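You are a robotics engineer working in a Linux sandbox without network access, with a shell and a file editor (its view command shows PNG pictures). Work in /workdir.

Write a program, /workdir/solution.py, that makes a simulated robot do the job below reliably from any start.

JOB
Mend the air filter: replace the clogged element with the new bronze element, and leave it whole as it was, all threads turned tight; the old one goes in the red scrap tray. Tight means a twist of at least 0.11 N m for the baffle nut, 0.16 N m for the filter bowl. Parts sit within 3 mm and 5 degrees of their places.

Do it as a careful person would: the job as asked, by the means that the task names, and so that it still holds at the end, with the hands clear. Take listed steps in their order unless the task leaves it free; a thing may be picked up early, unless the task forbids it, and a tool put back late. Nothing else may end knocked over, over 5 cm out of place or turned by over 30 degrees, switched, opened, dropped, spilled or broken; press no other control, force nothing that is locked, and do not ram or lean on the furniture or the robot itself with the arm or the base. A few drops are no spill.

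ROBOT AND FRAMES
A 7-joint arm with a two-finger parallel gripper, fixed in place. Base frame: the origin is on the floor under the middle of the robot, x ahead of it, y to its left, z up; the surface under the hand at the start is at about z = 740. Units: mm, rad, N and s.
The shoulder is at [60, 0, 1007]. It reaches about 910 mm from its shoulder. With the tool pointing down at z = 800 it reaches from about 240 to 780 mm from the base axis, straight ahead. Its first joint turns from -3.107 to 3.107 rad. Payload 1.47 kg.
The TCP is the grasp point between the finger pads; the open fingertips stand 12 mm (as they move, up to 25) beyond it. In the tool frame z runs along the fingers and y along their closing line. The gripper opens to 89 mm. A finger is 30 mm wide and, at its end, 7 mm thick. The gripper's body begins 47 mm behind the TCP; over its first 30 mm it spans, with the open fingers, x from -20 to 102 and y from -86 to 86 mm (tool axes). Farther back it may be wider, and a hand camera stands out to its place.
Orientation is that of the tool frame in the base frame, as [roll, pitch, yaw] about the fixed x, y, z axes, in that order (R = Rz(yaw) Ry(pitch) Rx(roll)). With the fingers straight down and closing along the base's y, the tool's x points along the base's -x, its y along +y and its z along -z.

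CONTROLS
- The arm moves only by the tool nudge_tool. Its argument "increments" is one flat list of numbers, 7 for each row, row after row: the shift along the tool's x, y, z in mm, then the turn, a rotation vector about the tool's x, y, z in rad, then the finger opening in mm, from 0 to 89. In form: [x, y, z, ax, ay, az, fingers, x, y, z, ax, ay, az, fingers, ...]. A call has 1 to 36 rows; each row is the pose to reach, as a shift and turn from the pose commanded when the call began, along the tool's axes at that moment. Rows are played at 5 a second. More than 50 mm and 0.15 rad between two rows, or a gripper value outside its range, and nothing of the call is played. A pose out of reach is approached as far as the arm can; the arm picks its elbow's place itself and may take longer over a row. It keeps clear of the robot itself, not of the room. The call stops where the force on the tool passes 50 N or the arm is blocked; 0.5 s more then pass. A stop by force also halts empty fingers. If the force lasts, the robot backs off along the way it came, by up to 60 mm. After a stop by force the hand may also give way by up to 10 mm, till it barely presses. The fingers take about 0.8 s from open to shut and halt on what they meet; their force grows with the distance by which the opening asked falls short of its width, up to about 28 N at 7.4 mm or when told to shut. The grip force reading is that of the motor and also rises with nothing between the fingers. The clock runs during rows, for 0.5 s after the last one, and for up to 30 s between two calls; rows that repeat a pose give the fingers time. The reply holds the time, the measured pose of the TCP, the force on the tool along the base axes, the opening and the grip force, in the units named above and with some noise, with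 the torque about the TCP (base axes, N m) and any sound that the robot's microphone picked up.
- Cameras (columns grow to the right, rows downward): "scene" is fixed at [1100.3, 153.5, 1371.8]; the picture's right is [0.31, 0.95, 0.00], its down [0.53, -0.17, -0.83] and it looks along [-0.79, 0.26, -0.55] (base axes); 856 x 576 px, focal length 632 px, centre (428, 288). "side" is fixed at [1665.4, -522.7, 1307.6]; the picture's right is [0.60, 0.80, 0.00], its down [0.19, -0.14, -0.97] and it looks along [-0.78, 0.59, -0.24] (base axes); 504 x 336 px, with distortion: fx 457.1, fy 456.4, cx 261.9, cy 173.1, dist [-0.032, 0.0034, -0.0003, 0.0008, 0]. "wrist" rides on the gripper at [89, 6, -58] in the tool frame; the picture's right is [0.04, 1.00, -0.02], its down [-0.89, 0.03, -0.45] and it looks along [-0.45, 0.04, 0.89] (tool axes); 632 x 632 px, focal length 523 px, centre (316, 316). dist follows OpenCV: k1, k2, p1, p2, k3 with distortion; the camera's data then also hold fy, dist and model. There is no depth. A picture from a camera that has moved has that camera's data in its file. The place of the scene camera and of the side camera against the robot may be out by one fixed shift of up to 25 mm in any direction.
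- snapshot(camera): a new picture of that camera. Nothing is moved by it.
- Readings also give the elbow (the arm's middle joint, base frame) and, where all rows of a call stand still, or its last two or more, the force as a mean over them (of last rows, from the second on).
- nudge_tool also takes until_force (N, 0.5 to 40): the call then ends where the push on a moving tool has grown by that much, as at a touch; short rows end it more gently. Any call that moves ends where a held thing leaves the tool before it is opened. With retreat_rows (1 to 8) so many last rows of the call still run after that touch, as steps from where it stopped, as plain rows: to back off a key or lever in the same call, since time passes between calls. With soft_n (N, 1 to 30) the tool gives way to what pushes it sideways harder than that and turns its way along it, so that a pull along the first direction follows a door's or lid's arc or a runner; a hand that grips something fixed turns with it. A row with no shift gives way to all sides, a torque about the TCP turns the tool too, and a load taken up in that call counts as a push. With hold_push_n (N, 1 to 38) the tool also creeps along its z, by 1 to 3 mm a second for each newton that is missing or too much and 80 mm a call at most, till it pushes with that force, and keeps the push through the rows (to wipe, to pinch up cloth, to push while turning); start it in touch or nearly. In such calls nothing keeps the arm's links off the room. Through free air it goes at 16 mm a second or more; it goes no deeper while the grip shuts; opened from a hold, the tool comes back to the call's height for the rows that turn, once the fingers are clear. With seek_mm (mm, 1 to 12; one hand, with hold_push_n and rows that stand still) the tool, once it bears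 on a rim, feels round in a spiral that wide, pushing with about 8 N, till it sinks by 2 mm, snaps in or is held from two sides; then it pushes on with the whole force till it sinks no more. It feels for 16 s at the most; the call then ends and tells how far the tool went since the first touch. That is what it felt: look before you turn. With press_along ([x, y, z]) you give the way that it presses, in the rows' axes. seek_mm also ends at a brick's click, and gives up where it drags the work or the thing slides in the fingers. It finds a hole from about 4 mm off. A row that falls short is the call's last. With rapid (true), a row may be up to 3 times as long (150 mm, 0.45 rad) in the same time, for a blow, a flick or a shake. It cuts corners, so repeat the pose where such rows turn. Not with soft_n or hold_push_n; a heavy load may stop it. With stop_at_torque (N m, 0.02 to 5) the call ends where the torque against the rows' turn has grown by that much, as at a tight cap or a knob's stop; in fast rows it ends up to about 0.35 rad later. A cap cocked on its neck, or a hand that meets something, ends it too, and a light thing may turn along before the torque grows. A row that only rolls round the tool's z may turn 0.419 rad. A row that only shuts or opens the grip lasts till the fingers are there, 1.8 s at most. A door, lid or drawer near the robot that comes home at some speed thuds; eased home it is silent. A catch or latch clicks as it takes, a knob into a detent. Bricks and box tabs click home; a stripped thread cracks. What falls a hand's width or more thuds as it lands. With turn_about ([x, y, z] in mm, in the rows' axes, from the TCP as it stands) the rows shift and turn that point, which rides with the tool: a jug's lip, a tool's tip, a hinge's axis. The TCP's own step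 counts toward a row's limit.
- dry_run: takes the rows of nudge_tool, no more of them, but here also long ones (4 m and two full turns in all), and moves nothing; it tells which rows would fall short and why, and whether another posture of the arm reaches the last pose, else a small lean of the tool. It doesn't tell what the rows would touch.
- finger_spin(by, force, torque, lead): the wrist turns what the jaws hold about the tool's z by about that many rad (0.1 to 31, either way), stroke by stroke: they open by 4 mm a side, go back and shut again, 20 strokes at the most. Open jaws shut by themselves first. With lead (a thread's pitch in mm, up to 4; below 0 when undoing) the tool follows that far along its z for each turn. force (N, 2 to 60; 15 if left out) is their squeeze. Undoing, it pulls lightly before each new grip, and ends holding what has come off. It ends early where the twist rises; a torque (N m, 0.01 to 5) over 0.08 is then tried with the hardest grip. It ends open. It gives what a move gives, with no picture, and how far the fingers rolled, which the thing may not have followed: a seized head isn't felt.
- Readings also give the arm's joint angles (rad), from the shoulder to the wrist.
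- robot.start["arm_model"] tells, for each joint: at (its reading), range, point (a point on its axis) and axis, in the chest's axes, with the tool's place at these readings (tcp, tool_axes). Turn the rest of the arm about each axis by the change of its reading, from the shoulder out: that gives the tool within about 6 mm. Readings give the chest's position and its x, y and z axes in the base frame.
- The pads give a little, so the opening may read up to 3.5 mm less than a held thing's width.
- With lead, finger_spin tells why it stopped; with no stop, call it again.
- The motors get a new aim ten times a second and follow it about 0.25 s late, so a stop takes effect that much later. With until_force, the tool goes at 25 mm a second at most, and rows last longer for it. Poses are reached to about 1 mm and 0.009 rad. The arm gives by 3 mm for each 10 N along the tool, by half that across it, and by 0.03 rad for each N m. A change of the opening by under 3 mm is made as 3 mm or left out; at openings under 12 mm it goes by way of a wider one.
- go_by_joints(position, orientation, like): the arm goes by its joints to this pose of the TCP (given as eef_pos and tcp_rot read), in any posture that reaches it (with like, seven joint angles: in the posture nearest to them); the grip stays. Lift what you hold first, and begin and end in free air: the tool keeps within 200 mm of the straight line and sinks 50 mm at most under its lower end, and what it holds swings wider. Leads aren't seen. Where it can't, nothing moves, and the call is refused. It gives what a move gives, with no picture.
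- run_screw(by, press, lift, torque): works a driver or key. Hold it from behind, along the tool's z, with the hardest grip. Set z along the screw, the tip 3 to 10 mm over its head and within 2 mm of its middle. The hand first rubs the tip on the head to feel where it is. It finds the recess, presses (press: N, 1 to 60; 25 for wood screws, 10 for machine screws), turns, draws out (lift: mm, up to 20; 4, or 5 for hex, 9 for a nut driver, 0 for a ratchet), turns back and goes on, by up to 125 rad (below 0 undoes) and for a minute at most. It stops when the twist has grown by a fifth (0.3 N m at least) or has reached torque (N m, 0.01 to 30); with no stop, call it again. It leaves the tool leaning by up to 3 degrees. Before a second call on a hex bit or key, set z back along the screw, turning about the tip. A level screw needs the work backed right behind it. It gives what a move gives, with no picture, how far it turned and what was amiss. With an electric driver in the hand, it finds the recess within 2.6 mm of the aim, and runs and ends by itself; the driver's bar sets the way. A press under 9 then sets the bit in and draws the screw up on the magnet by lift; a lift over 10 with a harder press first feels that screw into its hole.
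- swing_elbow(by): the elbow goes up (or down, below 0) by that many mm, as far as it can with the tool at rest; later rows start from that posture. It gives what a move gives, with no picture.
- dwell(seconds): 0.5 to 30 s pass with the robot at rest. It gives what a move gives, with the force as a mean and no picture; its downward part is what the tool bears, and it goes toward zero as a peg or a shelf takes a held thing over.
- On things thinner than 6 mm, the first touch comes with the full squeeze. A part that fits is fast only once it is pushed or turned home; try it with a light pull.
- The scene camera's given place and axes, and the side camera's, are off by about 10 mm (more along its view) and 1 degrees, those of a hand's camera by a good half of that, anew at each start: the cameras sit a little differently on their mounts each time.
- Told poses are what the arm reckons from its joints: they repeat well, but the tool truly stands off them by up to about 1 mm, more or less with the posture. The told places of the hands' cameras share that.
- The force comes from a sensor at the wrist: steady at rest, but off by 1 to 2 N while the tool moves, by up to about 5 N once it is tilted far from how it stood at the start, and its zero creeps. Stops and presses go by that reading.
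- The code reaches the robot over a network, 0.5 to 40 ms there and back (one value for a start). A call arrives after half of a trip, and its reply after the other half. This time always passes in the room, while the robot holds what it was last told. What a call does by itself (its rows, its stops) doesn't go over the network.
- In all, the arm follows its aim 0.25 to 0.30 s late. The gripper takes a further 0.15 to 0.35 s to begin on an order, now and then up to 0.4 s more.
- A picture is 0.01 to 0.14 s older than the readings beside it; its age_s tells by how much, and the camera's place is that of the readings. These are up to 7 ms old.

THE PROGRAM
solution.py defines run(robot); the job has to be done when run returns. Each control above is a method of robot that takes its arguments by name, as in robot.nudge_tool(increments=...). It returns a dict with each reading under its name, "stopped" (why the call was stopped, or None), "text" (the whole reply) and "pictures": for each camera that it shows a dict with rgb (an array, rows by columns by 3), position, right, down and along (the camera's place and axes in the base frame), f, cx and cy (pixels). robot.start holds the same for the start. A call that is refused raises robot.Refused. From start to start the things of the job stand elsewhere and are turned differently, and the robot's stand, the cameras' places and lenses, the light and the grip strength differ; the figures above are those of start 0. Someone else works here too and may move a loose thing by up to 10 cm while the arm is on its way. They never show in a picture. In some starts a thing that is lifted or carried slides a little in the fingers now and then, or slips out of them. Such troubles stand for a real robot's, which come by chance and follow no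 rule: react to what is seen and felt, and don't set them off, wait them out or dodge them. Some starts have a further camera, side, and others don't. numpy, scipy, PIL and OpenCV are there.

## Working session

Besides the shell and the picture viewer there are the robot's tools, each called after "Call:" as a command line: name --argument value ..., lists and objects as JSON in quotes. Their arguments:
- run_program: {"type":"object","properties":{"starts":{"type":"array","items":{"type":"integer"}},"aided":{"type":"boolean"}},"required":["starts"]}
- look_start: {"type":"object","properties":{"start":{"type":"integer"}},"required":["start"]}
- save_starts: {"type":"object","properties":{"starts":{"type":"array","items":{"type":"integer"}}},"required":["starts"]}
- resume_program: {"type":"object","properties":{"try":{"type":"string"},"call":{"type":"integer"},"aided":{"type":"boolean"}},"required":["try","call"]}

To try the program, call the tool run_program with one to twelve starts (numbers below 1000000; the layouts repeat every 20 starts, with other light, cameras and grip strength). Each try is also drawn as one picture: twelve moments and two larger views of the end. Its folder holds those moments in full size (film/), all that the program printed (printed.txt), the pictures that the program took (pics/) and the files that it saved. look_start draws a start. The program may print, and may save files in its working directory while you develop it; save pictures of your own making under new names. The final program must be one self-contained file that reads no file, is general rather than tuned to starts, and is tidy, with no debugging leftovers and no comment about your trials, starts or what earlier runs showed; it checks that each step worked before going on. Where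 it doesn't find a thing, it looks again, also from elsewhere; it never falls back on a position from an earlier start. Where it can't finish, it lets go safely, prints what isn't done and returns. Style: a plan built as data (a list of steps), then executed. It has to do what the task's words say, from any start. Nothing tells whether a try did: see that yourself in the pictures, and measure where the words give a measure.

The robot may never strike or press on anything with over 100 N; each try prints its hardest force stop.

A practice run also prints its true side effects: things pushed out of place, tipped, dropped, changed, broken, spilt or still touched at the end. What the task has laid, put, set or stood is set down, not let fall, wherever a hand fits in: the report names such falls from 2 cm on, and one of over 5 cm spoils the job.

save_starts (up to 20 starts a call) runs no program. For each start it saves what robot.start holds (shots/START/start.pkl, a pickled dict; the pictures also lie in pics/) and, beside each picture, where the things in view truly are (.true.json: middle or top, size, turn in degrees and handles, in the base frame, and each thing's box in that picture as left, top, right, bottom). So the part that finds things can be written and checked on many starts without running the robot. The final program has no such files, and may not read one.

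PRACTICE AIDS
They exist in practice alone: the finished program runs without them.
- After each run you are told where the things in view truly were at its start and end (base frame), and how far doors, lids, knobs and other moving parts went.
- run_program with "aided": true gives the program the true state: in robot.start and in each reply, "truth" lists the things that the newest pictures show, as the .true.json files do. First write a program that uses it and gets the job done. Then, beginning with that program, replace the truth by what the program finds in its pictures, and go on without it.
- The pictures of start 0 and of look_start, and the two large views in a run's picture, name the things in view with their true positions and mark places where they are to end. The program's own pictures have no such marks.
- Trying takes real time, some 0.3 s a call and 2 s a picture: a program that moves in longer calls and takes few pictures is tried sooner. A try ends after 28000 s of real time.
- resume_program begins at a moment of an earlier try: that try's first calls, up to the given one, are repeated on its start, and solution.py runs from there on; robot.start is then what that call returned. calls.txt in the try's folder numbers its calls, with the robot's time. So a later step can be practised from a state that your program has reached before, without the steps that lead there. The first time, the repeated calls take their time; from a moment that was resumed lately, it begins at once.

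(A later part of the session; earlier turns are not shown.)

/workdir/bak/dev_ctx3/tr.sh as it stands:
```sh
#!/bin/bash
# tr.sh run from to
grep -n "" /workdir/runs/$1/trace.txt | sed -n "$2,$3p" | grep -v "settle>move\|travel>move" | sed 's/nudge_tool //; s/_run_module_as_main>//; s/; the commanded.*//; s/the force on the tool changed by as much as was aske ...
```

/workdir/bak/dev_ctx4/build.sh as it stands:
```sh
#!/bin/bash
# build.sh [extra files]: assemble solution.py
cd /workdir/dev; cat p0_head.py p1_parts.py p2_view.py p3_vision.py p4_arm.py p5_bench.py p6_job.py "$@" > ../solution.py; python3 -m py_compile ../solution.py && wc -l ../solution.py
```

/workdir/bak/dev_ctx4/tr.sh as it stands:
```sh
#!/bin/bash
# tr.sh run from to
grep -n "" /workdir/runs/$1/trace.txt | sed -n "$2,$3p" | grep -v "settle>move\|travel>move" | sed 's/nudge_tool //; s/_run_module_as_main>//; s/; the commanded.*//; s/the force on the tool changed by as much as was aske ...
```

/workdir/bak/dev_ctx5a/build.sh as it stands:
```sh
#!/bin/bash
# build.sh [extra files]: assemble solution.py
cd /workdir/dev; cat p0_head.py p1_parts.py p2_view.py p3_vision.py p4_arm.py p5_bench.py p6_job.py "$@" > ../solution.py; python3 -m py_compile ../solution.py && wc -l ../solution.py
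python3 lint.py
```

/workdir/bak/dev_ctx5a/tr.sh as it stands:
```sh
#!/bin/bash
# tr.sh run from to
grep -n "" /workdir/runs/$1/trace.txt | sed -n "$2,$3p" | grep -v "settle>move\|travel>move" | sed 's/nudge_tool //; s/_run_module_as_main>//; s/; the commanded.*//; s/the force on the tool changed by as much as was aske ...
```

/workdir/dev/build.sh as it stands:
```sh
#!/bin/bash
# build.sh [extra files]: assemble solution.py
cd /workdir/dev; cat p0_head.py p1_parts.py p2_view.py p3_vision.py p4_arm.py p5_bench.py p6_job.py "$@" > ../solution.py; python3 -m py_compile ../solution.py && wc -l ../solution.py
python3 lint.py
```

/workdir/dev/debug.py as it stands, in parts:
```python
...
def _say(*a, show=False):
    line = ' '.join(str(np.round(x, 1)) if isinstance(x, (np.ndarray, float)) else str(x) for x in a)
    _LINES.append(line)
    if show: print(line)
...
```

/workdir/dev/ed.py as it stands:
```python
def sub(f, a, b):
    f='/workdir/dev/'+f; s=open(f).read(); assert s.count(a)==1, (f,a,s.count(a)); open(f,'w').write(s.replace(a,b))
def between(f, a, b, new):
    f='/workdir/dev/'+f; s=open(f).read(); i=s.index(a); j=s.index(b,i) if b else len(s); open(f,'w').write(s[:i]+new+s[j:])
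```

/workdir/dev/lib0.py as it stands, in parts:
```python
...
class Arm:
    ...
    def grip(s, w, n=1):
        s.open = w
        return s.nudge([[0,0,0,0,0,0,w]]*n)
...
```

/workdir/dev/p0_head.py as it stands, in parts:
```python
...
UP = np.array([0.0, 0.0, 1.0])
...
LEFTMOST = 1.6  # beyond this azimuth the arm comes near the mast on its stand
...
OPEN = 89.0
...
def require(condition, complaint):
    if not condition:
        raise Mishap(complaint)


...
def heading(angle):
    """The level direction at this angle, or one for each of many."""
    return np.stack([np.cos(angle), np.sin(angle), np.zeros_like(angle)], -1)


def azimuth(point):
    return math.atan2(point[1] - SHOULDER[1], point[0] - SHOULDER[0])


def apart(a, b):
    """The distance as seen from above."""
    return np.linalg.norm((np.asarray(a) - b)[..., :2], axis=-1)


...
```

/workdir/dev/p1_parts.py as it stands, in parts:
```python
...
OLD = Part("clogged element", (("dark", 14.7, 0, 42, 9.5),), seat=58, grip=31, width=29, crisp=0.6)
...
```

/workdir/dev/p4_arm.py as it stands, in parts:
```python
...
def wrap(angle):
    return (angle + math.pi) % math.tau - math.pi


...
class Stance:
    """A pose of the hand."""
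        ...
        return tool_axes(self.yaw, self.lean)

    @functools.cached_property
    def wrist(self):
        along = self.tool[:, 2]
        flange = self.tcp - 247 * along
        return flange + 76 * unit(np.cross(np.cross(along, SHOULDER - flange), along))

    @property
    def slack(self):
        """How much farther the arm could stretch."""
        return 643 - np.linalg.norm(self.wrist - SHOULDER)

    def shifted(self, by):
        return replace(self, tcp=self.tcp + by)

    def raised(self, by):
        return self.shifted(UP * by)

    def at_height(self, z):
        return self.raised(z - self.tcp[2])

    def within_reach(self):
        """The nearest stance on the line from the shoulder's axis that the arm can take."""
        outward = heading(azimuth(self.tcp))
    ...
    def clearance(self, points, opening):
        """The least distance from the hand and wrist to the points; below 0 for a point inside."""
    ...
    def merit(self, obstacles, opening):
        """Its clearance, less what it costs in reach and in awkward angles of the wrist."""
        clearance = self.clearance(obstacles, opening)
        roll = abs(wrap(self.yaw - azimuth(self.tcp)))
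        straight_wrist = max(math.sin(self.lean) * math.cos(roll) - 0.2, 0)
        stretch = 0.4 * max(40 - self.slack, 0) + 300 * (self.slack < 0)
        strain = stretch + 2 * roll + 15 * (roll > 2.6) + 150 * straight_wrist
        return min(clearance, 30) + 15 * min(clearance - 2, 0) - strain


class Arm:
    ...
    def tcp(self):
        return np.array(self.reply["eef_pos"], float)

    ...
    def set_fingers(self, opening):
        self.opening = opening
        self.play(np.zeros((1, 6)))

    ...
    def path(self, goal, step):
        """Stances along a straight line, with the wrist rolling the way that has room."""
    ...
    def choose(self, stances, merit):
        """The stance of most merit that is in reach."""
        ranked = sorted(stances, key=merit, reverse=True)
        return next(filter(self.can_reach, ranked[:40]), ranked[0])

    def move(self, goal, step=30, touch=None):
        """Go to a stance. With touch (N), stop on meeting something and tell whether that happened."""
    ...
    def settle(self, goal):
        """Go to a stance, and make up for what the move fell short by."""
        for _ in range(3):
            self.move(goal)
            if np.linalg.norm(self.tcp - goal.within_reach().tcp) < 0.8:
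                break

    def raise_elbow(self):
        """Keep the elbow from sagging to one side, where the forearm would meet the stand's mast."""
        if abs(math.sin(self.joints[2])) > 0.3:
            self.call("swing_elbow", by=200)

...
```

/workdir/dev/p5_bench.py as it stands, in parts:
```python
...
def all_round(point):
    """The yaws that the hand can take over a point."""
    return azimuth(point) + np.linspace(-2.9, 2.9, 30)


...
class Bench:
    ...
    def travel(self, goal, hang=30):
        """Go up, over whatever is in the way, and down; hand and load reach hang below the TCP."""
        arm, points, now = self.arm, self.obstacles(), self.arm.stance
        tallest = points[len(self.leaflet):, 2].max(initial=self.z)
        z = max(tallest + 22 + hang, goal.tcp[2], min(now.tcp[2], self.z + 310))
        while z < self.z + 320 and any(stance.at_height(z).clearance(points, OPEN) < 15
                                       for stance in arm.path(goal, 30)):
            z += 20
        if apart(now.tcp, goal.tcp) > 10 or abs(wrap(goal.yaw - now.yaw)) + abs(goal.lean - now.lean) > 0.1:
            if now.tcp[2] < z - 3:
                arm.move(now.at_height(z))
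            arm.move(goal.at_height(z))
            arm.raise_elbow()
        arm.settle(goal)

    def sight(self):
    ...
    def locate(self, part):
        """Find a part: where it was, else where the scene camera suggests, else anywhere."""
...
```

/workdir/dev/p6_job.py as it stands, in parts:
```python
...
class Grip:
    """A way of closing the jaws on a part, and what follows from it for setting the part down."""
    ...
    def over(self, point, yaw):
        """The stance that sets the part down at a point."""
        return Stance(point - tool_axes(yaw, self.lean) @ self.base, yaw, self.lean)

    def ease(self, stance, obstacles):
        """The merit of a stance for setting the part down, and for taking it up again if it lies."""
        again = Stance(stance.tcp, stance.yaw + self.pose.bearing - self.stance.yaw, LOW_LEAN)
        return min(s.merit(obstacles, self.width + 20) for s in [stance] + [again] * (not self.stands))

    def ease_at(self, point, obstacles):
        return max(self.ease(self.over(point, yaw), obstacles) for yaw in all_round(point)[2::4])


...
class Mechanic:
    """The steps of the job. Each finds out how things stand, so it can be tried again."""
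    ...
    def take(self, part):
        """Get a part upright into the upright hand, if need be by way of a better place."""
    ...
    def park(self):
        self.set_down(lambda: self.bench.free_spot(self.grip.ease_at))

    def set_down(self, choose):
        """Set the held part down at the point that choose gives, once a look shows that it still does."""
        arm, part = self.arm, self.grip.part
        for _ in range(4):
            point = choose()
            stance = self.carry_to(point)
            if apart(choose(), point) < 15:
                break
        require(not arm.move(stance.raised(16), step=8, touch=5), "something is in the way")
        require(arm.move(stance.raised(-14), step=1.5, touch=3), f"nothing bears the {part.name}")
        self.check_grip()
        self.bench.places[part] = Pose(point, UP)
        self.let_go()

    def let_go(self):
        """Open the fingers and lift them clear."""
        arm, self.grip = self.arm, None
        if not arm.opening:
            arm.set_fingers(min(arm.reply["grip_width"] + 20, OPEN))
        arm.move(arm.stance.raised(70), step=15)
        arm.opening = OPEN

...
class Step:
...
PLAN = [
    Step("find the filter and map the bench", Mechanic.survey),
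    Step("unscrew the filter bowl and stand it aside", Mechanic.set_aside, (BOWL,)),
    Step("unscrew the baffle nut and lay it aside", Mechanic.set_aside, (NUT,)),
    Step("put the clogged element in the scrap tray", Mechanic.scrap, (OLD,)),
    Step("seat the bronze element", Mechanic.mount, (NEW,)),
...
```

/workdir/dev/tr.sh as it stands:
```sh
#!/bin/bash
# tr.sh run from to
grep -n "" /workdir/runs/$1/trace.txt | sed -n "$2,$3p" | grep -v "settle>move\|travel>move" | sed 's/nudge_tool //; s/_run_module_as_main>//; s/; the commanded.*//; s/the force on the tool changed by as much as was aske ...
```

```bash
cd /workdir && dev/tr.sh 029_start154 680 814 190 | grep -v "take_stock\|swing_elbow\|picture\|suspects\|'refit', 'fit_st\|best_of\|likely"; echo; dev/tr.sh 029_start154 927 1094 190 | grep -v "take_stock\|swing_elbow\|picture\|suspects\|'refit', 'fit_st\|best_of\|likely"
```

```text
709:994.3 take>pick>move {'uf': 6} [ 95.2 622.8  27.4] w 54.4 0.1 F [-1.6, 0.6, 0.3] Tz -0.1 j [ 1.4  0.6  0.1 -0.1  0.3 -0.1] ln0.3  
711:997.3 take>pick>set_fingers  [ 95.  623.   28.2] w 41.9 28.1 F [-1.3, 0.8, 0.2] Tz -0.1 j [ 1.4  0.6  0.1 -0.1  0.3 -0.1] ln0.3  
712:999.1 take>pick>move {'uf': 20} [ 95.7 622.8  47.8] w 41.9 27.8 F [-1.3, 0.6, -0.5] Tz -0.1 j [ 1.4  0.6  0.1 -0.1  0.4 -0.1] ln0.3  
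720:1010.9 park>set_down>move {'uf': 5} [263.2 415.5  45.3] w 41.9 28.2 F [-1.3, 0.4, -0.4] Tz -0.0 j [ 0.8  0.3  0.2  0.4  0.6 -1.9] ln0.3  
721:1014.5 park>set_down>move {'uf': 3} [263.1 415.9  28.5] w 41.9 28.0 F [-1.5, 0.5, 0.8] Tz -0.0 j [ 0.8  0.4  0.2  0.4  0.6 -2. ] ln0.3  stopped in row 15: TOUCH
722:1015.6 set_down>let_go>set_fingers  [263.1 415.9  28.5] w 61.6 0.1 F [-1.2, 0.6, 0.5] Tz -0.0 j [ 0.8  0.4  0.2  0.4  0.6 -2. ] ln0.3  
723:1017.4 set_down>let_go>move  [263.1 415.3  98.2] w 61.6 0.0 F [-1.1, 0.7, 0.4] Tz -0.0 j [ 0.8  0.2  0.2  0.4  0.8 -1.9] ln0.3  
750:1046.3 take>pick>move {'uf': 6} [274.2 421.4  28.2] w 41.6 0.0 F [-1.4, 0.7, 0.4] Tz 0.1 j [ 0.9  0.8  0.2 -0.1  1.4  0.1] ln-0.6  
752:1049.0 take>pick>set_fingers  [275.  420.5  29.2] w 30.1 28.0 F [-1.3, 0.7, 0.3] Tz 0.1 j [ 0.9  0.8  0.2 -0.1  1.5  0.1] ln-0.6  
753:1050.8 take>pick>move {'uf': 20} [274.6 420.2  48.7] w 30.1 27.9 F [-1.3, 0.6, -0.7] Tz 0.1 j [ 0.9  0.7  0.2 -0.1  1.5  0.1] ln-0.6  
761:1065.6 park>set_down>move {'uf': 5} [278.1 412.7  47.6] w 30.1 27.9 F [-1.4, 0.6, -0.5] Tz 0.0 j [ 0.6  0.7  0.2  0.6  1.4 -2.6] ln1.0  
762:1069.0 park>set_down>move {'uf': 3} [278.2 413.5  30.6] w 30.1 27.9 F [-1.1, 0.7, 0.5] Tz 0.1 j [ 0.6  0.8  0.2  0.6  1.4 -2.6] ln1.0  stopped in row 14: TOUCH
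763:1070.4 set_down>let_go>set_fingers  [278.2 413.5  30.5] w 50.4 0.1 F [-1.2, 0.7, 0.2] Tz 0.0 j [ 0.6  0.8  0.2  0.6  1.4 -2.6] ln1.0  
764:1072.2 set_down>let_go>move  [277.8 413.8 100.5] w 50.4 0.1 F [-1.4, 0.6, 0.1] Tz 0.0 j [ 0.6  0.6  0.2  0.6  1.5 -2.5] ln1.0  
779:   fit ['pick', 'refit'] bronze element 1 [263.5 415.4 737.6] tilt 0 score 1.14 2 err [  4.5 -35.6   0.6] 0
781:1088.9 take>pick>move {'uf': 6} [263.5 415.8  31.5] w 52.8 0.1 F [-1.3, 0.7, 0.5] Tz -0.0 j [ 0.7  0.3  0.4 -0.2  0.6  0.3] ln0.0  
784:   fit ['take', 'pick'] bronze element 1 [263.1 415.2 737.6] tilt 0 score 1.15 2 err [  4.1 -35.8   0.6] 0
785:1092.1 take>pick>set_fingers  [263.5 415.6  31.4] w 29.6 28.2 F [-1.1, 0.7, 0.6] Tz -0.0 j [ 0.7  0.3  0.4 -0.2  0.6  0.3] ln0.0  
786:1093.8 take>pick>move {'uf': 20} [263.2 415.3  50.7] w 29.6 27.8 F [-1.3, 0.8, -0.7] Tz -0.0 j [ 0.7  0.3  0.4 -0.2  0.6  0.2] ln0.0  
794:   fit ['carry_to', 'fit_standing'] bronze element 1 [ 32.8 464.8 875.6] tilt 0 score 1.13 2 err [-226.2   13.8  138.6] 0
795:1103.8 mount>lower_onto_filter>move {'uf': 4} [ 32.3 463.9 100.6] w 29.6 27.5 F [-1.6, 0.5, -0.7] Tz -0.0 j [ 1.   0.2  0.7 -0.2  0.8  0.2] ln-0.0  
797:1108.4 mount>lower_onto_filter>move {'uf': 3} [ 31.7 464.6  89.4] w 29.6 28.1 F [-1.1, 0.7, 0.1] Tz -0.0 j [ 1.   0.2  0.7 -0.2  0.7  0.3] ln0.0  stopped in row 16: TOUCH
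798:1110.0 mount>lower_onto_filter {'hold_push_n': 6} [ 31.7 465.4  89.1] w 29.6 28.1 F [-1.6, 0.2, 4.1] Tz -0.0 j [ 1.   0.2  0.7 -0.2  0.7  0.3] ln0.0  
799:      mean force: [-1.27, -0.43, 4.22]
800:1111.8 mount>let_go>set_fingers  [ 31.7 465.3  89.1] w 49.9 0.0 F [-1.2, 0.6, 0.1] Tz -0.0 j [ 1.   0.2  0.7 -0.2  0.7  0.3] ln0.0  
801:1113.6 mount>let_go>move  [ 32.6 464.7 156.9] w 49.9 0.1 F [-1.4, 0.6, 0.0] Tz -0.0 j [ 0.9  0.1  0.7 -0.1  0.9  0.2] ln0.0  
813:   fit ['check_seat', 'fit_standing'] bronze element 2 [ 32.4 464.4 794.9] tilt 0 score 1.12 2 err [-226.6   13.4   57.9] 0
814:STEP screw the baffle nut on tight

927:STEP free the hand
928:1402.8 withdraw>let_go>set_fingers  [ 32.8 464.7 206. ] w 20.0 0.1 F [-1.8, 0.7, 0.4] Tz -0.0 j [ 0.6  0.1  1.1 -0.2  1.1  0.2] ln-0.0  
929:1404.6 withdraw>let_go>move  [ 32.7 465.  276.5] w 20.0 0.0 F [-1.7, 0.9, 0.3] Tz -0.0 j [ 0.5 -0.1  1.1  0.   1.3  0.1] ln-0.0  
930:STEP screw the filter bowl on tight
949:   fit ['examine', 'fit_lying'] filter bowl 2 [102.  441.2 775. ] tilt 100 score 0.79 2 err [ 0.8  0.  -0.8] 100
954:   fit ['pick', 'refit'] filter bowl 1 [102.6 442.3 775. ] tilt 100 score 0.71 2 err [ 1.1  0.3 -0.8] 100
958:1432.1 take>pick>move {'uf': 6} [167.4 413.2  34.6] w 64.8 0.2 F [-1.7, 1.0, 0.5] Tz -0.0 j [ 0.9  0.2  0.4 -0.2  0.5 -1.3] ln-0.0  
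960:1435.0 take>pick>set_fingers  [168.9 412.8  35.6] w 50.4 27.6 F [-1.6, 1.2, 0.5] Tz -0.0 j [ 0.9  0.2  0.4 -0.2  0.5 -1.3] ln0.0  
961:1436.8 take>pick>move {'uf': 20} [169.  413.5  55.6] w 50.4 27.5 F [-1.7, 1.1, -0.2] Tz -0.0 j [ 0.9  0.2  0.4 -0.1  0.6 -1.3] ln0.0  
967:1447.8 park>set_down>move {'uf': 5} [191.5 367.3  42.2] w 50.4 27.5 F [-1.7, 1.0, -0.2] Tz -0.0 j [ 0.8  0.1  0.4 -0.1  0.5 -1.4] ln0.0  
968:1449.8 park>set_down>move {'uf': 3} [191.2 367.5  35.8] w 50.4 28.1 F [-1.7, 0.8, 0.5] Tz -0.0 j [ 0.8  0.1  0.4 -0.1  0.5 -1.4] ln-0.0  stopped in row 7: TOUCH
969:1451.2 set_down>let_go>set_fingers  [191.2 367.5  35.8] w 70.7 0.1 F [-1.7, 0.9, 0.4] Tz -0.0 j [ 0.8  0.1  0.4 -0.1  0.5 -1.4] ln-0.0  
970:1453.0 set_down>let_go>move  [191.  366.9 105.7] w 70.7 0.0 F [-1.8, 1.1, 0.4] Tz -0.0 j [ 0.8 -0.1  0.4  0.   0.7 -1.5] ln-0.0  
994:1482.8 take>pick>move {'uf': 6} [181.2 368.6  32.2] w 64.8 0.1 F [-1.5, 0.8, 0.4] Tz -0.0 j [0.9 0.2 0.1 0.9 0.8 0.7] ln-0.6  
998:1487.5 take>pick>set_fingers  [180.6 369.2  32.1] w 51.5 27.8 F [-1.5, 0.5, 0.7] Tz -0.0 j [0.9 0.2 0.1 0.9 0.8 0.7] ln-0.6  
999:1489.3 take>pick>move {'uf': 20} [180.3 368.7  52.7] w 51.5 27.4 F [-1.1, 0.8, -0.3] Tz 0.0 j [0.9 0.2 0.1 0.8 0.8 0.7] ln-0.6  
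1001:STEP free the hand
1002:1493.2 withdraw>let_go>set_fingers  [180.7 369.3 206.6] w 60.5 0.0 F [-1.5, 1.0, 0.4] Tz 0.0 j [ 0.8 -0.2  0.1  0.6  1.2  1. ] ln-0.6  
1003:1495.0 withdraw>let_go>move  [180.6 369.3 276.3] w 60.5 0.0 F [-1.6, 0.8, 0.7] Tz -0.0 j [ 0.8 -0.2  0.1  0.6  1.4  1.1] ln-0.6  
1004:STEP screw the filter bowl on tight
1025:1521.8 take>pick>move {'uf': 6} [170.6 381.8  30.8] w 64.8 0.0 F [-1.6, 0.8, 1.0] Tz -0.0 j [0.9 0.2 0.1 0.9 0.7 0.7] ln-0.6  
1027:1524.8 take>pick>set_fingers  [170.7 381.7  30.9] w 51.5 26.9 F [-1.4, 0.8, 0.9] Tz -0.0 j [0.9 0.2 0.1 0.9 0.7 0.7] ln-0.6  
1028:1526.5 take>pick>move {'uf': 20} [171.7 381.4  50.5] w 51.5 27.7 F [-1.5, 0.9, -0.5] Tz -0.0 j [0.9 0.2 0.1 0.9 0.8 0.8] ln-0.6  
1035:   in hand filter bowl [-0.6  0.4 -0.3] tilt 0 t 1538.0
1036:1543.9 park>set_down>move {'uf': 5} [172.2 366.3  81.9] w 51.5 28.0 F [-1.3, 0.8, 0.2] Tz 0.0 j [ 2.9 -0.7 -2.   0.4  0.9 -2.3] ln1.0  
1037:1547.1 park>set_down>move {'uf': 3} [171.5 366.2  65.8] w 51.5 27.7 F [-1.9, 0.9, 1.2] Tz 0.0 j [ 2.9 -0.7 -2.1  0.4  0.9 -2.3] ln1.0  stopped in row 14: TOUCH
1038:1548.3 set_down>let_go>set_fingers  [171.5 366.2  65.8] w 71.5 0.0 F [-1.2, 1.0, 0.6] Tz 0.0 j [ 2.9 -0.7 -2.1  0.4  0.9 -2.3] ln1.0  
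1039:1550.1 set_down>let_go>move  [171.2 366.  135.5] w 71.5 0.2 F [-1.1, 0.8, 0.8] Tz 0.0 j [ 2.7 -0.6 -1.9  0.5  1.  -2.2] ln1.0  
1040:1552.1 locate>untwist>move  [171.6 364.7 305.6] w 88.8 0.0 F [-1.1, 0.7, 0.6] Tz 0.0 j [ 2.2 -0.5 -1.2  0.6  1.4 -2. ] ln1.0  
1041:1556.3 locate>untwist>move  [345.6 359.9 304.3] w 88.8 0.0 F [-1.4, 1.1, 1.0] Tz -0.0 j [ 1.1 -0.1 -0.2 -0.   1.3  0. ] ln-0.0  
1043:1560.7 locate>untwist>move  [432.8 471.1 304.6] w 88.8 0.0 F [-1.6, 0.8, 0.9] Tz -0.0 j [ 1.5  0.6 -1.   0.5  1.6 -0.3] ln-0.0  
1057:   fit ['pick', 'refit'] filter bowl 1 [167.2 367.6 737.6] tilt 0 score 0.95 2 err [ 0.2 -0.4  0.6] 0
1061:1579.4 take>pick>move {'uf': 6} [167.7 367.2  65.2] w 75.5 0.1 F [-1.3, 0.7, 0.7] Tz -0.0 j [ 1.7  0.  -0.4  0.   0.6  0.1] ln-0.0  
1066:   fit ['take', 'pick'] filter bowl 1 [167.8 367.9 737.6] tilt 0 score 0.90 2 err [ 0.8 -0.1  0.6] 0
1067:1584.6 take>pick>set_fingers  [167.  368.   66.6] w 52.0 27.4 F [-1.2, 0.8, 0.7] Tz -0.0 j [ 1.7  0.  -0.4  0.   0.6  0.1] ln-0.0  
1068:1586.3 take>pick>move {'uf': 20} [167.5 367.4  86.4] w 52.0 27.1 F [-1.3, 0.7, -0.2] Tz -0.0 j [ 1.7 -0.  -0.4 -0.   0.6  0.1] ln-0.0  
1073:   in hand filter bowl [-0.5  0.3  0.9] tilt 0 t 1591.1
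1074:   fit ['carry_to', 'fit_standing'] filter bowl 1 [ 33.3 464.7 875.5] tilt 0 score 0.84 2 err [0.3 0.7 0.5] 0
1075:1595.2 mount>lower_onto_filter>move {'uf': 4} [ 32.5 464.4 130.7] w 52.0 26.9 F [-1.3, 1.0, 0.0] Tz -0.0 j [ 1.8  0.1 -0.2  0.   0.8  0.1] ln0.0  
1077:1599.4 mount>lower_onto_filter>move {'uf': 3} [ 32.1 464.2 119.9] w 52.0 27.4 F [-1.3, 1.9, 0.2] Tz -0.0 j [ 1.8  0.1 -0.2  0.   0.8  0.1] ln0.0  stopped in row 14: TOUCH
1078:1601.0 mount>lower_onto_filter {'hold_push_n': 6} [ 32.1 464.2 119.9] w 52.0 27.7 F [-1.1, -1.6, 6.4] Tz -0.0 j [ 1.8  0.1 -0.2  0.   0.8  0.1] ln0.0  
1079:      mean force: [-1.23, -1.01, 5.34]
1080:1656.0 finger_spin mount>tighten>spin {'by': 12.5, 'force': 28, 'lead': 2.0, 'torque': 0.28} [ 32.1 465.3 117. ] w 65.3 0.2 F [-1.4, 0.8, 0.7] Tz -0.0 j [ 1.2  0.2  0.5 -0.1  0.8  0.1] 
1082:1676.3 finger_spin mount>tighten>spin {'by': 12.5, 'force': 28, 'lead': 2.0, 'torque': 0.28} [ 32.1 464.5 114.4] w 65.3 0.1 F [-1.3, 0.6, 0.7] Tz -0.0 j [ 1.1  0.2  0.5 -0.1  0.8  0.8] 
1083:1678.1 mount>let_go>move  [ 32.5 464.4 184.8] w 62.4 0.1 F [-1.4, 0.7, 0.6] Tz -0.0 j [ 1.1  0.   0.5 -0.   1.   0.7] ln0.0  
1093:   fit ['check_seat', 'fit_standing'] filter bowl 2 [ 32.7 464.6 785.7] tilt 0 score 0.82 2 err [ 0.7 -0.4 -0.3] 0
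1094:STEP see that the clogged element is still in the tray
```

```bash
cd /workdir/dev && python3 - <<'EOF'
from ed import *
sub('p5_bench.py', '''        z = max(tallest + 22 + hang, goal.tcp[2], min(now.tcp[2], self.z + 310))
        while z < self.z + 320 and any(stance.at_height(z).clearance(points, OPEN) < 15
                                       for stance in arm.path(goal, 30)):
            z += 20
        if apart(now.tcp, goal.tcp) > 10 or abs(wrap(goal.yaw - now.yaw)) + abs(goal.lean - now.lean) > 0.1:
            if now.tcp[2] < z - 3:
                arm.move(now.at_height(z))
            arm.move(goal.at_height(z))
            arm.raise_elbow()
        arm.settle(goal)
''', '''        z = max(tallest + 22 + hang, goal.tcp[2], min(now.tcp[2], self.z + 310))
        way = [stance.upright for stance in arm.path(goal, 30)] + [goal]
        while z < self.z + 320 and any(stance.at_height(z).clearance(points, OPEN) < 15 for stance in way):
            z += 20
        if not goal.at_height(z).near(now.at_height(z), 10):
            for stance in (now, now.upright, goal.upright, goal):
                if not stance.at_height(z).near(arm.stance, 3):
                    arm.move(stance.at_height(z))
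            arm.raise_elbow()
        arm.settle(goal)
''')
sub('p5_bench.py', '"""Go up, over whatever is in the way, and down; hand and load reach hang below the TCP."""',
 '"""Go up, upright over whatever is in the way, and down; hand and load reach hang below the TCP."""')
sub('p4_arm.py', '''    def shifted(self, by):''', '''    @property
    def upright(self):
        return replace(self, lean=0.0)

    def near(self, other, distance):
        turn = abs(wrap(self.yaw - other.yaw)) + abs(self.lean - other.lean)
        return np.linalg.norm(self.tcp - other.tcp) <= distance and turn <= 0.1

    def shifted(self, by):''')
sub('p4_arm.py', '''        strain = stretch + 2 * roll + 15 * (roll > 2.6) + 150 * straight_wrist
''', '''        toward_mast = max(azimuth(self.wrist) - LEFTMOST - 0.2, 0)
        strain = stretch + 2 * roll + 15 * (roll > 2.6) + 150 * straight_wrist + 300 * toward_mast
''')
sub('p4_arm.py', 'less what it costs in reach and in awkward angles of the wrist.', 'less what it costs in reach and in awkward postures of the arm.')
sub('p6_job.py', '''        return max(self.ease(self.over(point, yaw), obstacles) for yaw in all_round(point)[2::4])
''', '''        """The same for a place. Where the part couldn't be stood up before, it can't be now."""
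        futile = not self.stands and apart(point, self.stance.tcp) < 100
        return max(self.ease(self.over(point, yaw), obstacles) for yaw in all_round(point)[2::4]) - 60 * futile
''')
sub('p6_job.py', '''        require(not arm.move(stance.raised(16), step=8, touch=5), "something is in the way")
''', '''        leeway = 16 if self.grip.coaxial else 30  # only in a coaxial grip is a slide seen
        require(not arm.move(stance.raised(leeway), step=8, touch=5), "something is in the way")
''')
EOF
cat > lay.py <<'EOF'
# harness: the first two picks of a lying part use grips that don't stand it up
_N = [0]
_merit = Grip.merit
_choose = Mechanic.choose_grip
def _dchoose(self, part, threaded):
    lying = self.bench.places[part].tilt > 0.9
    if lying:
        _N[0] += 1
        if _N[0] == 1: Grip.merit = lambda g, o: _merit(g, o) + 200 * (not g.stands and g.width == g.part.width)
        if _N[0] == 2: Grip.merit = lambda g, o: _merit(g, o) + 200 * (g.width == g.part.height)
    try:
        g = _choose(self, part, threaded)
        if lying: _say('LYING', part.name, g.stands, g.width, g.stance.lean, show=True)
        return g
    finally: Grip.merit = _merit
Mechanic.choose_grip = _dchoose
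EOF
./build.sh debug.py lay.py; grep -l "fit_lying'\] .* 2 .* 2 err" ../runs/027*/trace.txt; grep -c "ln-0.6" ../runs/027*/trace.txt
```

```text
1331 ../solution.py
../runs/027_start125/trace.txt:0
../runs/027_start128/trace.txt:0
../runs/027_start140/trace.txt:0
../runs/027_start141/trace.txt:0
../runs/027_start142/trace.txt:0
../runs/027_start143/trace.txt:0
../runs/027_start144/trace.txt:0
../runs/027_start146/trace.txt:0
../runs/027_start147/trace.txt:0
../runs/027_start149/trace.txt:0
```

```bash
cd /workdir/dev && cat >> lay.py <<'EOF'
def _lay(self, part):
    bench, arm = self.bench, self.arm
    bench.locate(part); self.take(part); self.park(); pose = bench.locate(part)
    obstacles = bench.obstacles(but=part)
    st = arm.choose([Stance(pose.foot + UP * 31 - 13 * heading(yaw), yaw, 0.97) for yaw in all_round(pose.foot)], lambda s: min(s.merit(obstacles, 50), replace(s, lean=-0.6).merit(obstacles, 50)))
    low = replace(st, lean=-0.6)
    arm.opening = 45; bench.travel(st.raised(60)); arm.settle(st); arm.set_fingers(0); arm.move(st.raised(100)); arm.move(low.raised(100)); arm.move(low.raised(12)); arm.move(low.raised(-20), step=1.5, touch=3); self.let_go()
PLAN.insert(3, Step('lay', _lay, (OLD,)))
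del PLAN[5:-1]
EOF
./build.sh debug.py lay.py
```

```text
1340 ../solution.py
```

Call:
run_program --starts '[17,15,14]' --aided true

```text
start 17: the program ran to its end; ended at 717 s after 327 calls; force stops 0; side effects: none; picture: runs/034_start17/film.png
truly, at the start (base frame, mm): bronze element middle [161.0, 364.0, 767.0], turned 115.0 degrees; baffle nut middle [100.0, 472.0, 853.0], turned 96.0 degrees; filter bowl middle [100.0, 472.0, 848.0], turned 101.0 degrees; clogged element middle [100.0, 472.0, 825.0], turned 7.0 degrees; red scrap tray top [253.0, 431.0, 750.0], turned 100.0 degrees; scrap tray middle [253.0, 431.0, 761.0], turned 100.0 degrees
truly, at the end (base frame, mm): bronze element middle [161.0, 364.0, 767.0], turned 115.0 degrees; baffle nut middle [11.0, 592.0, 753.0], turned -77.0 degrees; filter bowl middle [229.0, 565.0, 799.0], turned -179.0 degrees; clogged element middle [255.0, 430.0, 771.0], turned -12.0 degrees; red scrap tray top [253.0, 431.0, 750.0], turned 100.0 degrees; scrap tray middle [253.0, 431.0, 761.0], turned 100.0 degrees; filter leaflet middle [288.0, 749.0, 878.0], turned 8.0 degrees
MOVED clogged element [ 61. 563. 767.] [ 37. 561. 760.] tilt 90 t 478.5 tcp [273.3 477.7 985.6]
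LYING clogged element False 29 -0.3
LYING clogged element False 42 0
LYING clogged element True 29 -0.6
The filter is mended.
filter err [ 0.2 -1. ] z err -0.4 time 716.7 pics 42

start 15: the program ran to its end; ended at 724 s after 325 calls; force stops 0; side effects: none; picture: runs/034_start15/film.png
truly, at the start (base frame, mm): bronze element middle [325.0, 548.0, 755.0], turned 4.0 degrees; baffle nut middle [146.0, 520.0, 841.0], turned 2.0 degrees; filter bowl middle [146.0, 520.0, 837.0], turned -172.0 degrees; clogged element middle [146.0, 520.0, 813.0], turned 2.0 degrees; red scrap tray top [349.0, 453.0, 738.0], turned -169.0 degrees; scrap tray middle [349.0, 453.0, 749.0], turned -169.0 degrees
truly, at the end (base frame, mm): 
MOVED clogged element [227. 432. 755.] [211. 414. 749.] tilt 90 t 498.1 tcp [376.5 494.1 974.9]
LYING clogged element False 29 0
LYING clogged element False 42 -0.3
LYING clogged element True 29 -0.6
The filter is mended.
filter err [-0.1  0.2] z err 0.6 time 724.3 pics 42

start 14: the program ran to its end; ended at 696 s after 313 calls; force stops 0; side effects: none; picture: runs/034_start14/film.png
truly, at the start (base frame, mm): bronze element middle [259.0, 451.0, 758.0], turned -33.0 degrees; baffle nut middle [32.0, 465.0, 845.0], turned -57.0 degrees; filter bowl middle [32.0, 465.0, 838.0], turned 7.0 degrees; clogged element middle [32.0, 465.0, 816.0], turned 7.0 degrees; red scrap tray top [179.0, 526.0, 741.0], turned -160.0 degrees; filter leaflet middle [-14.0, 773.0, 870.0], turned -1.0 degrees; scrap tray middle [179.0, 526.0, 752.0], turned -160.0 degrees
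truly, at the end (base frame, mm): 
MOVED clogged element [106. 614. 758.] [ 84. 606. 752.] tilt 90 t 462.7 tcp [191.8 572.4 977.7]
LYING clogged element False 29 0.3
LYING clogged element False 42 -0.3
LYING clogged element True 29 -0.6
The filter is mended.
filter err [ 0.1 -0.8] z err 0.5 time 695.5 pics 41
```

```bash
cd /workdir
rm -rf bak/dev_ctx6a; mkdir -p bak/dev_ctx6a; cp dev/*.py bak/dev_ctx6a/; dev/build.sh debug.py; df -h /workdir | tail -1
```

```text
1315 ../solution.py
/dev/vda        252G  3.7G   78G   5% /
```

Call:
run_program --starts '[200,201,202,203,204,205,206,207,208,209,210,211]' --aided true

```text
start 200: the program ran to its end; ended at 854 s after 303 calls; force stops 0; side effects: none; picture: runs/035_start200/film.png
truly, at the start (base frame, mm): bronze element middle [691.0, 326.0, 761.0], turned -160.0 degrees; baffle nut middle [323.0, 412.0, 848.0], turned -100.0 degrees; filter bowl middle [323.0, 412.0, 843.0], turned -110.0 degrees; clogged element middle [323.0, 412.0, 819.0], turned -11.0 degrees; red scrap tray top [520.0, 391.0, 744.0], turned 157.0 degrees
truly, at the end (base frame, mm): bronze element middle [323.0, 413.0, 819.0], turned -130.0 degrees; baffle nut middle [323.0, 412.0, 847.0], turned 148.0 degrees; filter bowl middle [323.0, 412.0, 841.0], turned 124.0 degrees; clogged element middle [520.0, 389.0, 765.0], turned -17.0 degrees; red scrap tray top [520.0, 391.0, 744.0], turned 157.0 degrees; scrap tray middle [520.0, 391.0, 755.0], turned 157.0 degrees; filter leaflet middle [491.0, 687.0, 873.0], turned 1.0 degrees
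The filter is mended.
filter err [-1.6  0.7] z err 0.1 time 854.0 pics 44

start 201: the program ran to its end; ended at 648 s after 284 calls; force stops 0; side effects: none; picture: runs/035_start201/film.png
truly, at the start (base frame, mm): bronze element middle [260.0, 496.0, 766.0], turned 6.0 degrees; baffle nut middle [109.0, 443.0, 855.0], turned -107.0 degrees; filter bowl middle [109.0, 443.0, 847.0], turned -3.0 degrees; clogged element middle [109.0, 443.0, 824.0], turned -3.0 degrees; red scrap tray top [313.0, 372.0, 749.0], turned -91.0 degrees
truly, at the end (base frame, mm): bronze element middle [108.0, 444.0, 824.0], turned 6.0 degrees; baffle nut middle [261.0, 574.0, 752.0], turned -168.0 degrees; filter bowl middle [117.0, 598.0, 798.0], turned -28.0 degrees; clogged element middle [314.0, 372.0, 770.0], turned -42.0 degrees; red scrap tray top [313.0, 372.0, 749.0], turned -91.0 degrees; filter leaflet middle [344.0, 734.0, 878.0], turned -14.0 degrees; scrap tray middle [313.0, 372.0, 760.0], turned -91.0 degrees
Trying to screw the baffle nut on tight: the baffle nut has moved.
Trying to screw the baffle nut on tight: the baffle nut has moved.
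Trying to screw the baffle nut on tight: the baffle nut has moved.
Trying to screw the baffle nut on tight: the baffle nut has moved.
Trying to screw the baffle nut on tight: the baffle nut has moved.
Trying to screw the baffle nut on tight: the baffle nut has moved.
Not done: screw the baffle nut on tight; screw the filter bowl on tight; see that the clogged element is still in the tray; take the hand clear
filter err [-0.7  0.7] z err 1.2 time 648.1 pics 46

start 202: the program ran to its end; ended at 907 s after 322 calls; force stops 0; side effects: none; picture: runs/035_start202/film.png
truly, at the start (base frame, mm): bronze element middle [550.0, 323.0, 760.0], turned -51.0 degrees; baffle nut middle [252.0, 475.0, 846.0], turned -10.0 degrees; filter bowl middle [252.0, 475.0, 841.0], turned 75.0 degrees; clogged element middle [252.0, 475.0, 818.0], turned -10.0 degrees; red scrap tray top [420.0, 438.0, 743.0], turned -135.0 degrees; scrap tray middle [420.0, 438.0, 754.0], turned -135.0 degrees
truly, at the end (base frame, mm): bronze element middle [252.0, 476.0, 818.0], turned -16.0 degrees; baffle nut middle [252.0, 475.0, 846.0], turned 69.0 degrees; filter bowl middle [252.0, 475.0, 841.0], turned -19.0 degrees; clogged element middle [420.0, 437.0, 764.0], turned -28.0 degrees; red scrap tray top [420.0, 438.0, 743.0], turned -135.0 degrees; scrap tray middle [420.0, 438.0, 754.0], turned -135.0 degrees; filter leaflet middle [329.0, 756.0, 872.0], turned -22.0 degrees
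MOVED baffle nut [239. 308. 746.] [327. 312. 746.] tilt 0 t 547.9 tcp [239.  308.2 766.5]
Trying to screw the baffle nut on tight: the baffle nut has moved.
The filter is mended.
filter err [-0.8  0.6] z err 1.4 time 907.3 pics 50

start 203: the program ran to its end; ended at 899 s after 323 calls; force stops 0; side effects: none; picture: runs/035_start203/film.png
truly, at the start (base frame, mm): bronze element middle [23.0, 556.0, 765.0], turned 81.0 degrees; baffle nut middle [-11.0, 471.0, 851.0], turned 15.0 degrees; filter bowl middle [-11.0, 471.0, 846.0], turned -80.0 degrees; clogged element middle [-11.0, 471.0, 823.0], turned 15.0 degrees; red scrap tray top [226.0, 494.0, 748.0], turned 96.0 degrees; scrap tray middle [226.0, 494.0, 759.0], turned 96.0 degrees
truly, at the end (base frame, mm): bronze element middle [-11.0, 470.0, 823.0], turned -135.0 degrees; baffle nut middle [-11.0, 471.0, 851.0], turned -17.0 degrees; filter bowl middle [-11.0, 471.0, 845.0], turned -157.0 degrees; clogged element middle [225.0, 493.0, 769.0], turned -18.0 degrees; red scrap tray top [226.0, 494.0, 748.0], turned 96.0 degrees; scrap tray middle [226.0, 494.0, 759.0], turned 96.0 degrees; filter leaflet middle [-69.0, 734.0, 876.0], turned 25.0 degrees
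MOVED bronze element [ 23. 556. 765.] [-21. 602. 765.] tilt 0 t 472.5 tcp [ 23. 556. 845.]
Trying to seat the bronze element: the bronze element isn't where it was.
   in hand filter bowl [-0.2  0.5  5.5] tilt 0 t 792.5
The filter is mended.
filter err [-0.3 -0.7] z err -0.1 time 898.5 pics 46

start 204: the program ran to its end; ended at 871 s after 305 calls; force stops 0; side effects: none; picture: runs/035_start204/film.png
truly, at the start (base frame, mm): bronze element middle [532.0, 439.0, 769.0], turned -64.0 degrees; baffle nut middle [145.0, 515.0, 856.0], turned -174.0 degrees; filter bowl middle [145.0, 515.0, 849.0], turned 52.0 degrees; clogged element middle [145.0, 515.0, 827.0], turned 8.0 degrees; red scrap tray top [357.0, 612.0, 752.0], turned -142.0 degrees; scrap tray middle [357.0, 612.0, 763.0], turned -142.0 degrees
truly, at the end (base frame, mm): bronze element middle [146.0, 516.0, 827.0], turned -27.0 degrees; baffle nut middle [145.0, 515.0, 855.0], turned -104.0 degrees; filter bowl middle [145.0, 515.0, 849.0], turned -42.0 degrees; clogged element middle [358.0, 612.0, 773.0], turned 8.0 degrees; red scrap tray top [357.0, 612.0, 752.0], turned -142.0 degrees; scrap tray middle [357.0, 612.0, 763.0], turned -142.0 degrees; filter leaflet middle [162.0, 841.0, 881.0], turned 9.0 degrees
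The filter is mended.
filter err [ 0.3 -0.1] z err 0.1 time 871.1 pics 45

start 205: the program ran to its end; ended at 727 s after 294 calls; force stops 0; side effects: none; picture: runs/035_start205/film.png
truly, at the start (base frame, mm): bronze element middle [408.0, -256.0, 751.0], turned -7.0 degrees; baffle nut middle [461.0, -35.0, 837.0], turned -76.0 degrees; filter bowl middle [461.0, -35.0, 831.0], turned -76.0 degrees; clogged element middle [461.0, -35.0, 809.0], turned -76.0 degrees; red scrap tray top [591.0, -314.0, 734.0], turned 119.0 degrees
truly, at the end (base frame, mm): bronze element middle [408.0, -256.0, 751.0], turned -7.0 degrees; baffle nut middle [587.0, -146.0, 737.0], turned -25.0 degrees; filter bowl middle [421.0, 117.0, 783.0], turned 139.0 degrees; clogged element middle [590.0, -314.0, 755.0], turned -80.0 degrees; red scrap tray top [591.0, -314.0, 734.0], turned 119.0 degrees; scrap tray middle [591.0, -314.0, 745.0], turned 119.0 degrees; filter leaflet middle [761.0, 21.0, 863.0], turned -67.0 degrees
Trying to put the clogged element in the scrap tray: the clogged element has moved.
Trying to put the clogged element in the scrap tray: the clogged element has moved.
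Trying to seat the bronze element: the bronze element has moved.
Trying to seat the bronze element: the bronze element has moved.
Trying to seat the bronze element: the bronze element has moved.
Trying to seat the bronze element: the bronze element has moved.
Trying to seat the bronze element: the bronze element has moved.
Trying to seat the bronze element: the bronze element has moved.
Not done: seat the bronze element; screw the baffle nut on tight; screw the filter bowl on tight; see that the clogged element is still in the tray; take the hand clear
filter err [ 0.6 -0.2] z err 0.3 time 727.3 pics 48

start 206: the program ran to its end; ended at 847 s after 279 calls; force stops 0; side effects: none; picture: runs/035_start206/film.png
truly, at the start (base frame, mm): bronze element middle [314.0, 486.0, 768.0], turned -156.0 degrees; baffle nut middle [212.0, 471.0, 854.0], turned -7.0 degrees; filter bowl middle [212.0, 471.0, 849.0], turned 87.0 degrees; clogged element middle [212.0, 471.0, 826.0], turned -7.0 degrees; red scrap tray top [484.0, 438.0, 751.0], turned 53.0 degrees
truly, at the end (base frame, mm): bronze element middle [212.0, 472.0, 826.0], turned -89.0 degrees; baffle nut middle [212.0, 471.0, 854.0], turned -108.0 degrees; filter bowl middle [212.0, 471.0, 848.0], turned -6.0 degrees; clogged element middle [484.0, 437.0, 772.0], turned -21.0 degrees; red scrap tray top [484.0, 438.0, 751.0], turned 53.0 degrees; scrap tray middle [484.0, 438.0, 762.0], turned 53.0 degrees; filter leaflet middle [254.0, 721.0, 880.0], turned 5.0 degrees; blue hose plug middle [858.0, 485.0, 755.0], turned 94.0 degrees; yellow hose plug middle [883.0, 567.0, 755.0], turned 100.0 degrees
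The filter is mended.
filter err [-0.2  0.6] z err 0.2 time 847.0 pics 43

start 207: the program ran to its end; ended at 856 s after 307 calls; force stops 0; side effects: none; picture: runs/035_start207/film.png
truly, at the start (base frame, mm): bronze element middle [189.0, 540.0, 767.0], turned 128.0 degrees; baffle nut middle [143.0, 466.0, 855.0], turned -37.0 degrees; filter bowl middle [143.0, 466.0, 848.0], turned 114.0 degrees; clogged element middle [143.0, 466.0, 825.0], turned 1.0 degrees; red scrap tray top [421.0, 537.0, 750.0], turned 46.0 degrees
truly, at the end (base frame, mm): bronze element middle [143.0, 467.0, 825.0], turned 131.0 degrees; baffle nut middle [143.0, 466.0, 853.0], turned 118.0 degrees; filter bowl middle [143.0, 466.0, 848.0], turned 22.0 degrees; clogged element middle [420.0, 536.0, 771.0], turned -22.0 degrees; red scrap tray top [421.0, 537.0, 750.0], turned 46.0 degrees; scrap tray middle [421.0, 537.0, 761.0], turned 46.0 degrees; filter leaflet middle [217.0, 774.0, 879.0], turned 4.0 degrees; blue hose plug middle [795.0, 552.0, 754.0], turned 49.0 degrees; yellow hose plug middle [809.0, 614.0, 754.0], turned 56.0 degrees
The filter is mended.
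filter err [-0.1  0.2] z err 0.8 time 855.7 pics 42

start 208: the program ran to its end; ended at 840 s after 277 calls; force stops 0; side effects: none; picture: runs/035_start208/film.png
truly, at the start (base frame, mm): bronze element middle [426.0, -129.0, 763.0], turned 30.0 degrees; baffle nut middle [436.0, 28.0, 850.0], turned 71.0 degrees; filter bowl middle [436.0, 28.0, 845.0], turned -151.0 degrees; clogged element middle [436.0, 28.0, 821.0], turned -77.0 degrees; red scrap tray top [393.0, -308.0, 746.0], turned -67.0 degrees; filter leaflet middle [749.0, 15.0, 875.0], turned -85.0 degrees
truly, at the end (base frame, mm): bronze element middle [437.0, 28.0, 821.0], turned 70.0 degrees; baffle nut middle [436.0, 28.0, 849.0], turned 150.0 degrees; filter bowl middle [436.0, 28.0, 843.0], turned 114.0 degrees; clogged element middle [392.0, -307.0, 767.0], turned -98.0 degrees; red scrap tray top [393.0, -308.0, 746.0], turned -67.0 degrees; scrap tray middle [393.0, -308.0, 757.0], turned -67.0 degrees; blue hose plug middle [660.0, -551.0, 750.0], turned 19.0 degrees
The filter is mended.
filter err [0.4 0.7] z err 0.3 time 839.9 pics 43

start 209: the program ran to its end; ended at 810 s after 295 calls; force stops 0; side effects: none; picture: runs/035_start209/film.png
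truly, at the start (base frame, mm): bronze element middle [285.0, 308.0, 765.0], turned 116.0 degrees; baffle nut middle [263.0, 437.0, 853.0], turned -144.0 degrees; filter bowl middle [263.0, 437.0, 847.0], turned -137.0 degrees; clogged element middle [263.0, 437.0, 823.0], turned -13.0 degrees; red scrap tray top [437.0, 295.0, 748.0], turned -93.0 degrees; filter leaflet middle [418.0, 657.0, 877.0], turned -15.0 degrees
truly, at the end (base frame, mm): bronze element middle [263.0, 437.0, 823.0], turned -144.0 degrees; baffle nut middle [263.0, 437.0, 851.0], turned -80.0 degrees; filter bowl middle [263.0, 437.0, 845.0], turned -47.0 degrees; clogged element middle [437.0, 294.0, 769.0], turned -40.0 degrees; red scrap tray top [437.0, 295.0, 748.0], turned -93.0 degrees; scrap tray middle [437.0, 295.0, 759.0], turned -93.0 degrees; filter leaflet middle [418.0, 657.0, 877.0], turned -15.0 degrees
   in hand bronze element [-0.2  0.1 18.3] tilt 0 t 418.1
The filter is mended.
filter err [0.2 0.1] z err 0.0 time 810.2 pics 42

start 210: the program ran to its end; ended at 972 s after 304 calls; force stops 0; side effects: none; picture: runs/035_start210/film.png
truly, at the start (base frame, mm): bronze element middle [667.0, 9.0, 763.0], turned -137.0 degrees; baffle nut middle [476.0, 257.0, 849.0], turned -36.0 degrees; filter bowl middle [476.0, 257.0, 845.0], turned -102.0 degrees; clogged element middle [476.0, 257.0, 821.0], turned -36.0 degrees; red scrap tray top [641.0, 149.0, 746.0], turned 25.0 degrees
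truly, at the end (base frame, mm): bronze element middle [477.0, 257.0, 821.0], turned -73.0 degrees; baffle nut middle [476.0, 257.0, 849.0], turned 33.0 degrees; filter bowl middle [476.0, 257.0, 844.0], turned 105.0 degrees; clogged element middle [641.0, 148.0, 767.0], turned -42.0 degrees; red scrap tray top [641.0, 149.0, 746.0], turned 25.0 degrees; scrap tray middle [641.0, 149.0, 757.0], turned 25.0 degrees; filter leaflet middle [780.0, 381.0, 875.0], turned -27.0 degrees
The filter is mended.
filter err [ 0.8 -0.7] z err 0.2 time 971.6 pics 46

start 211: the program ran to its end; ended at 853 s after 311 calls; force stops 0; side effects: none; picture: runs/035_start211/film.png
truly, at the start (base frame, mm): bronze element middle [654.0, 233.0, 762.0], turned 105.0 degrees; baffle nut middle [296.0, 420.0, 850.0], turned 158.0 degrees; filter bowl middle [296.0, 420.0, 844.0], turned -119.0 degrees; clogged element middle [296.0, 420.0, 820.0], turned -6.0 degrees; red scrap tray top [551.0, 482.0, 745.0], turned 170.0 degrees
truly, at the end (base frame, mm): bronze element middle [296.0, 421.0, 820.0], turned 144.0 degrees; baffle nut middle [296.0, 420.0, 848.0], turned -123.0 degrees; filter bowl middle [296.0, 420.0, 842.0], turned 150.0 degrees; clogged element middle [553.0, 482.0, 766.0], turned -14.0 degrees; red scrap tray top [551.0, 482.0, 745.0], turned 170.0 degrees; scrap tray middle [551.0, 482.0, 756.0], turned 170.0 degrees; filter leaflet middle [445.0, 712.0, 874.0], turned 5.0 degrees; blue hose plug middle [916.0, 432.0, 749.0], turned 43.0 degrees
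The filter is mended.
filter err [-0.1  0.5] z err 0.2 time 853.1 pics 42
```

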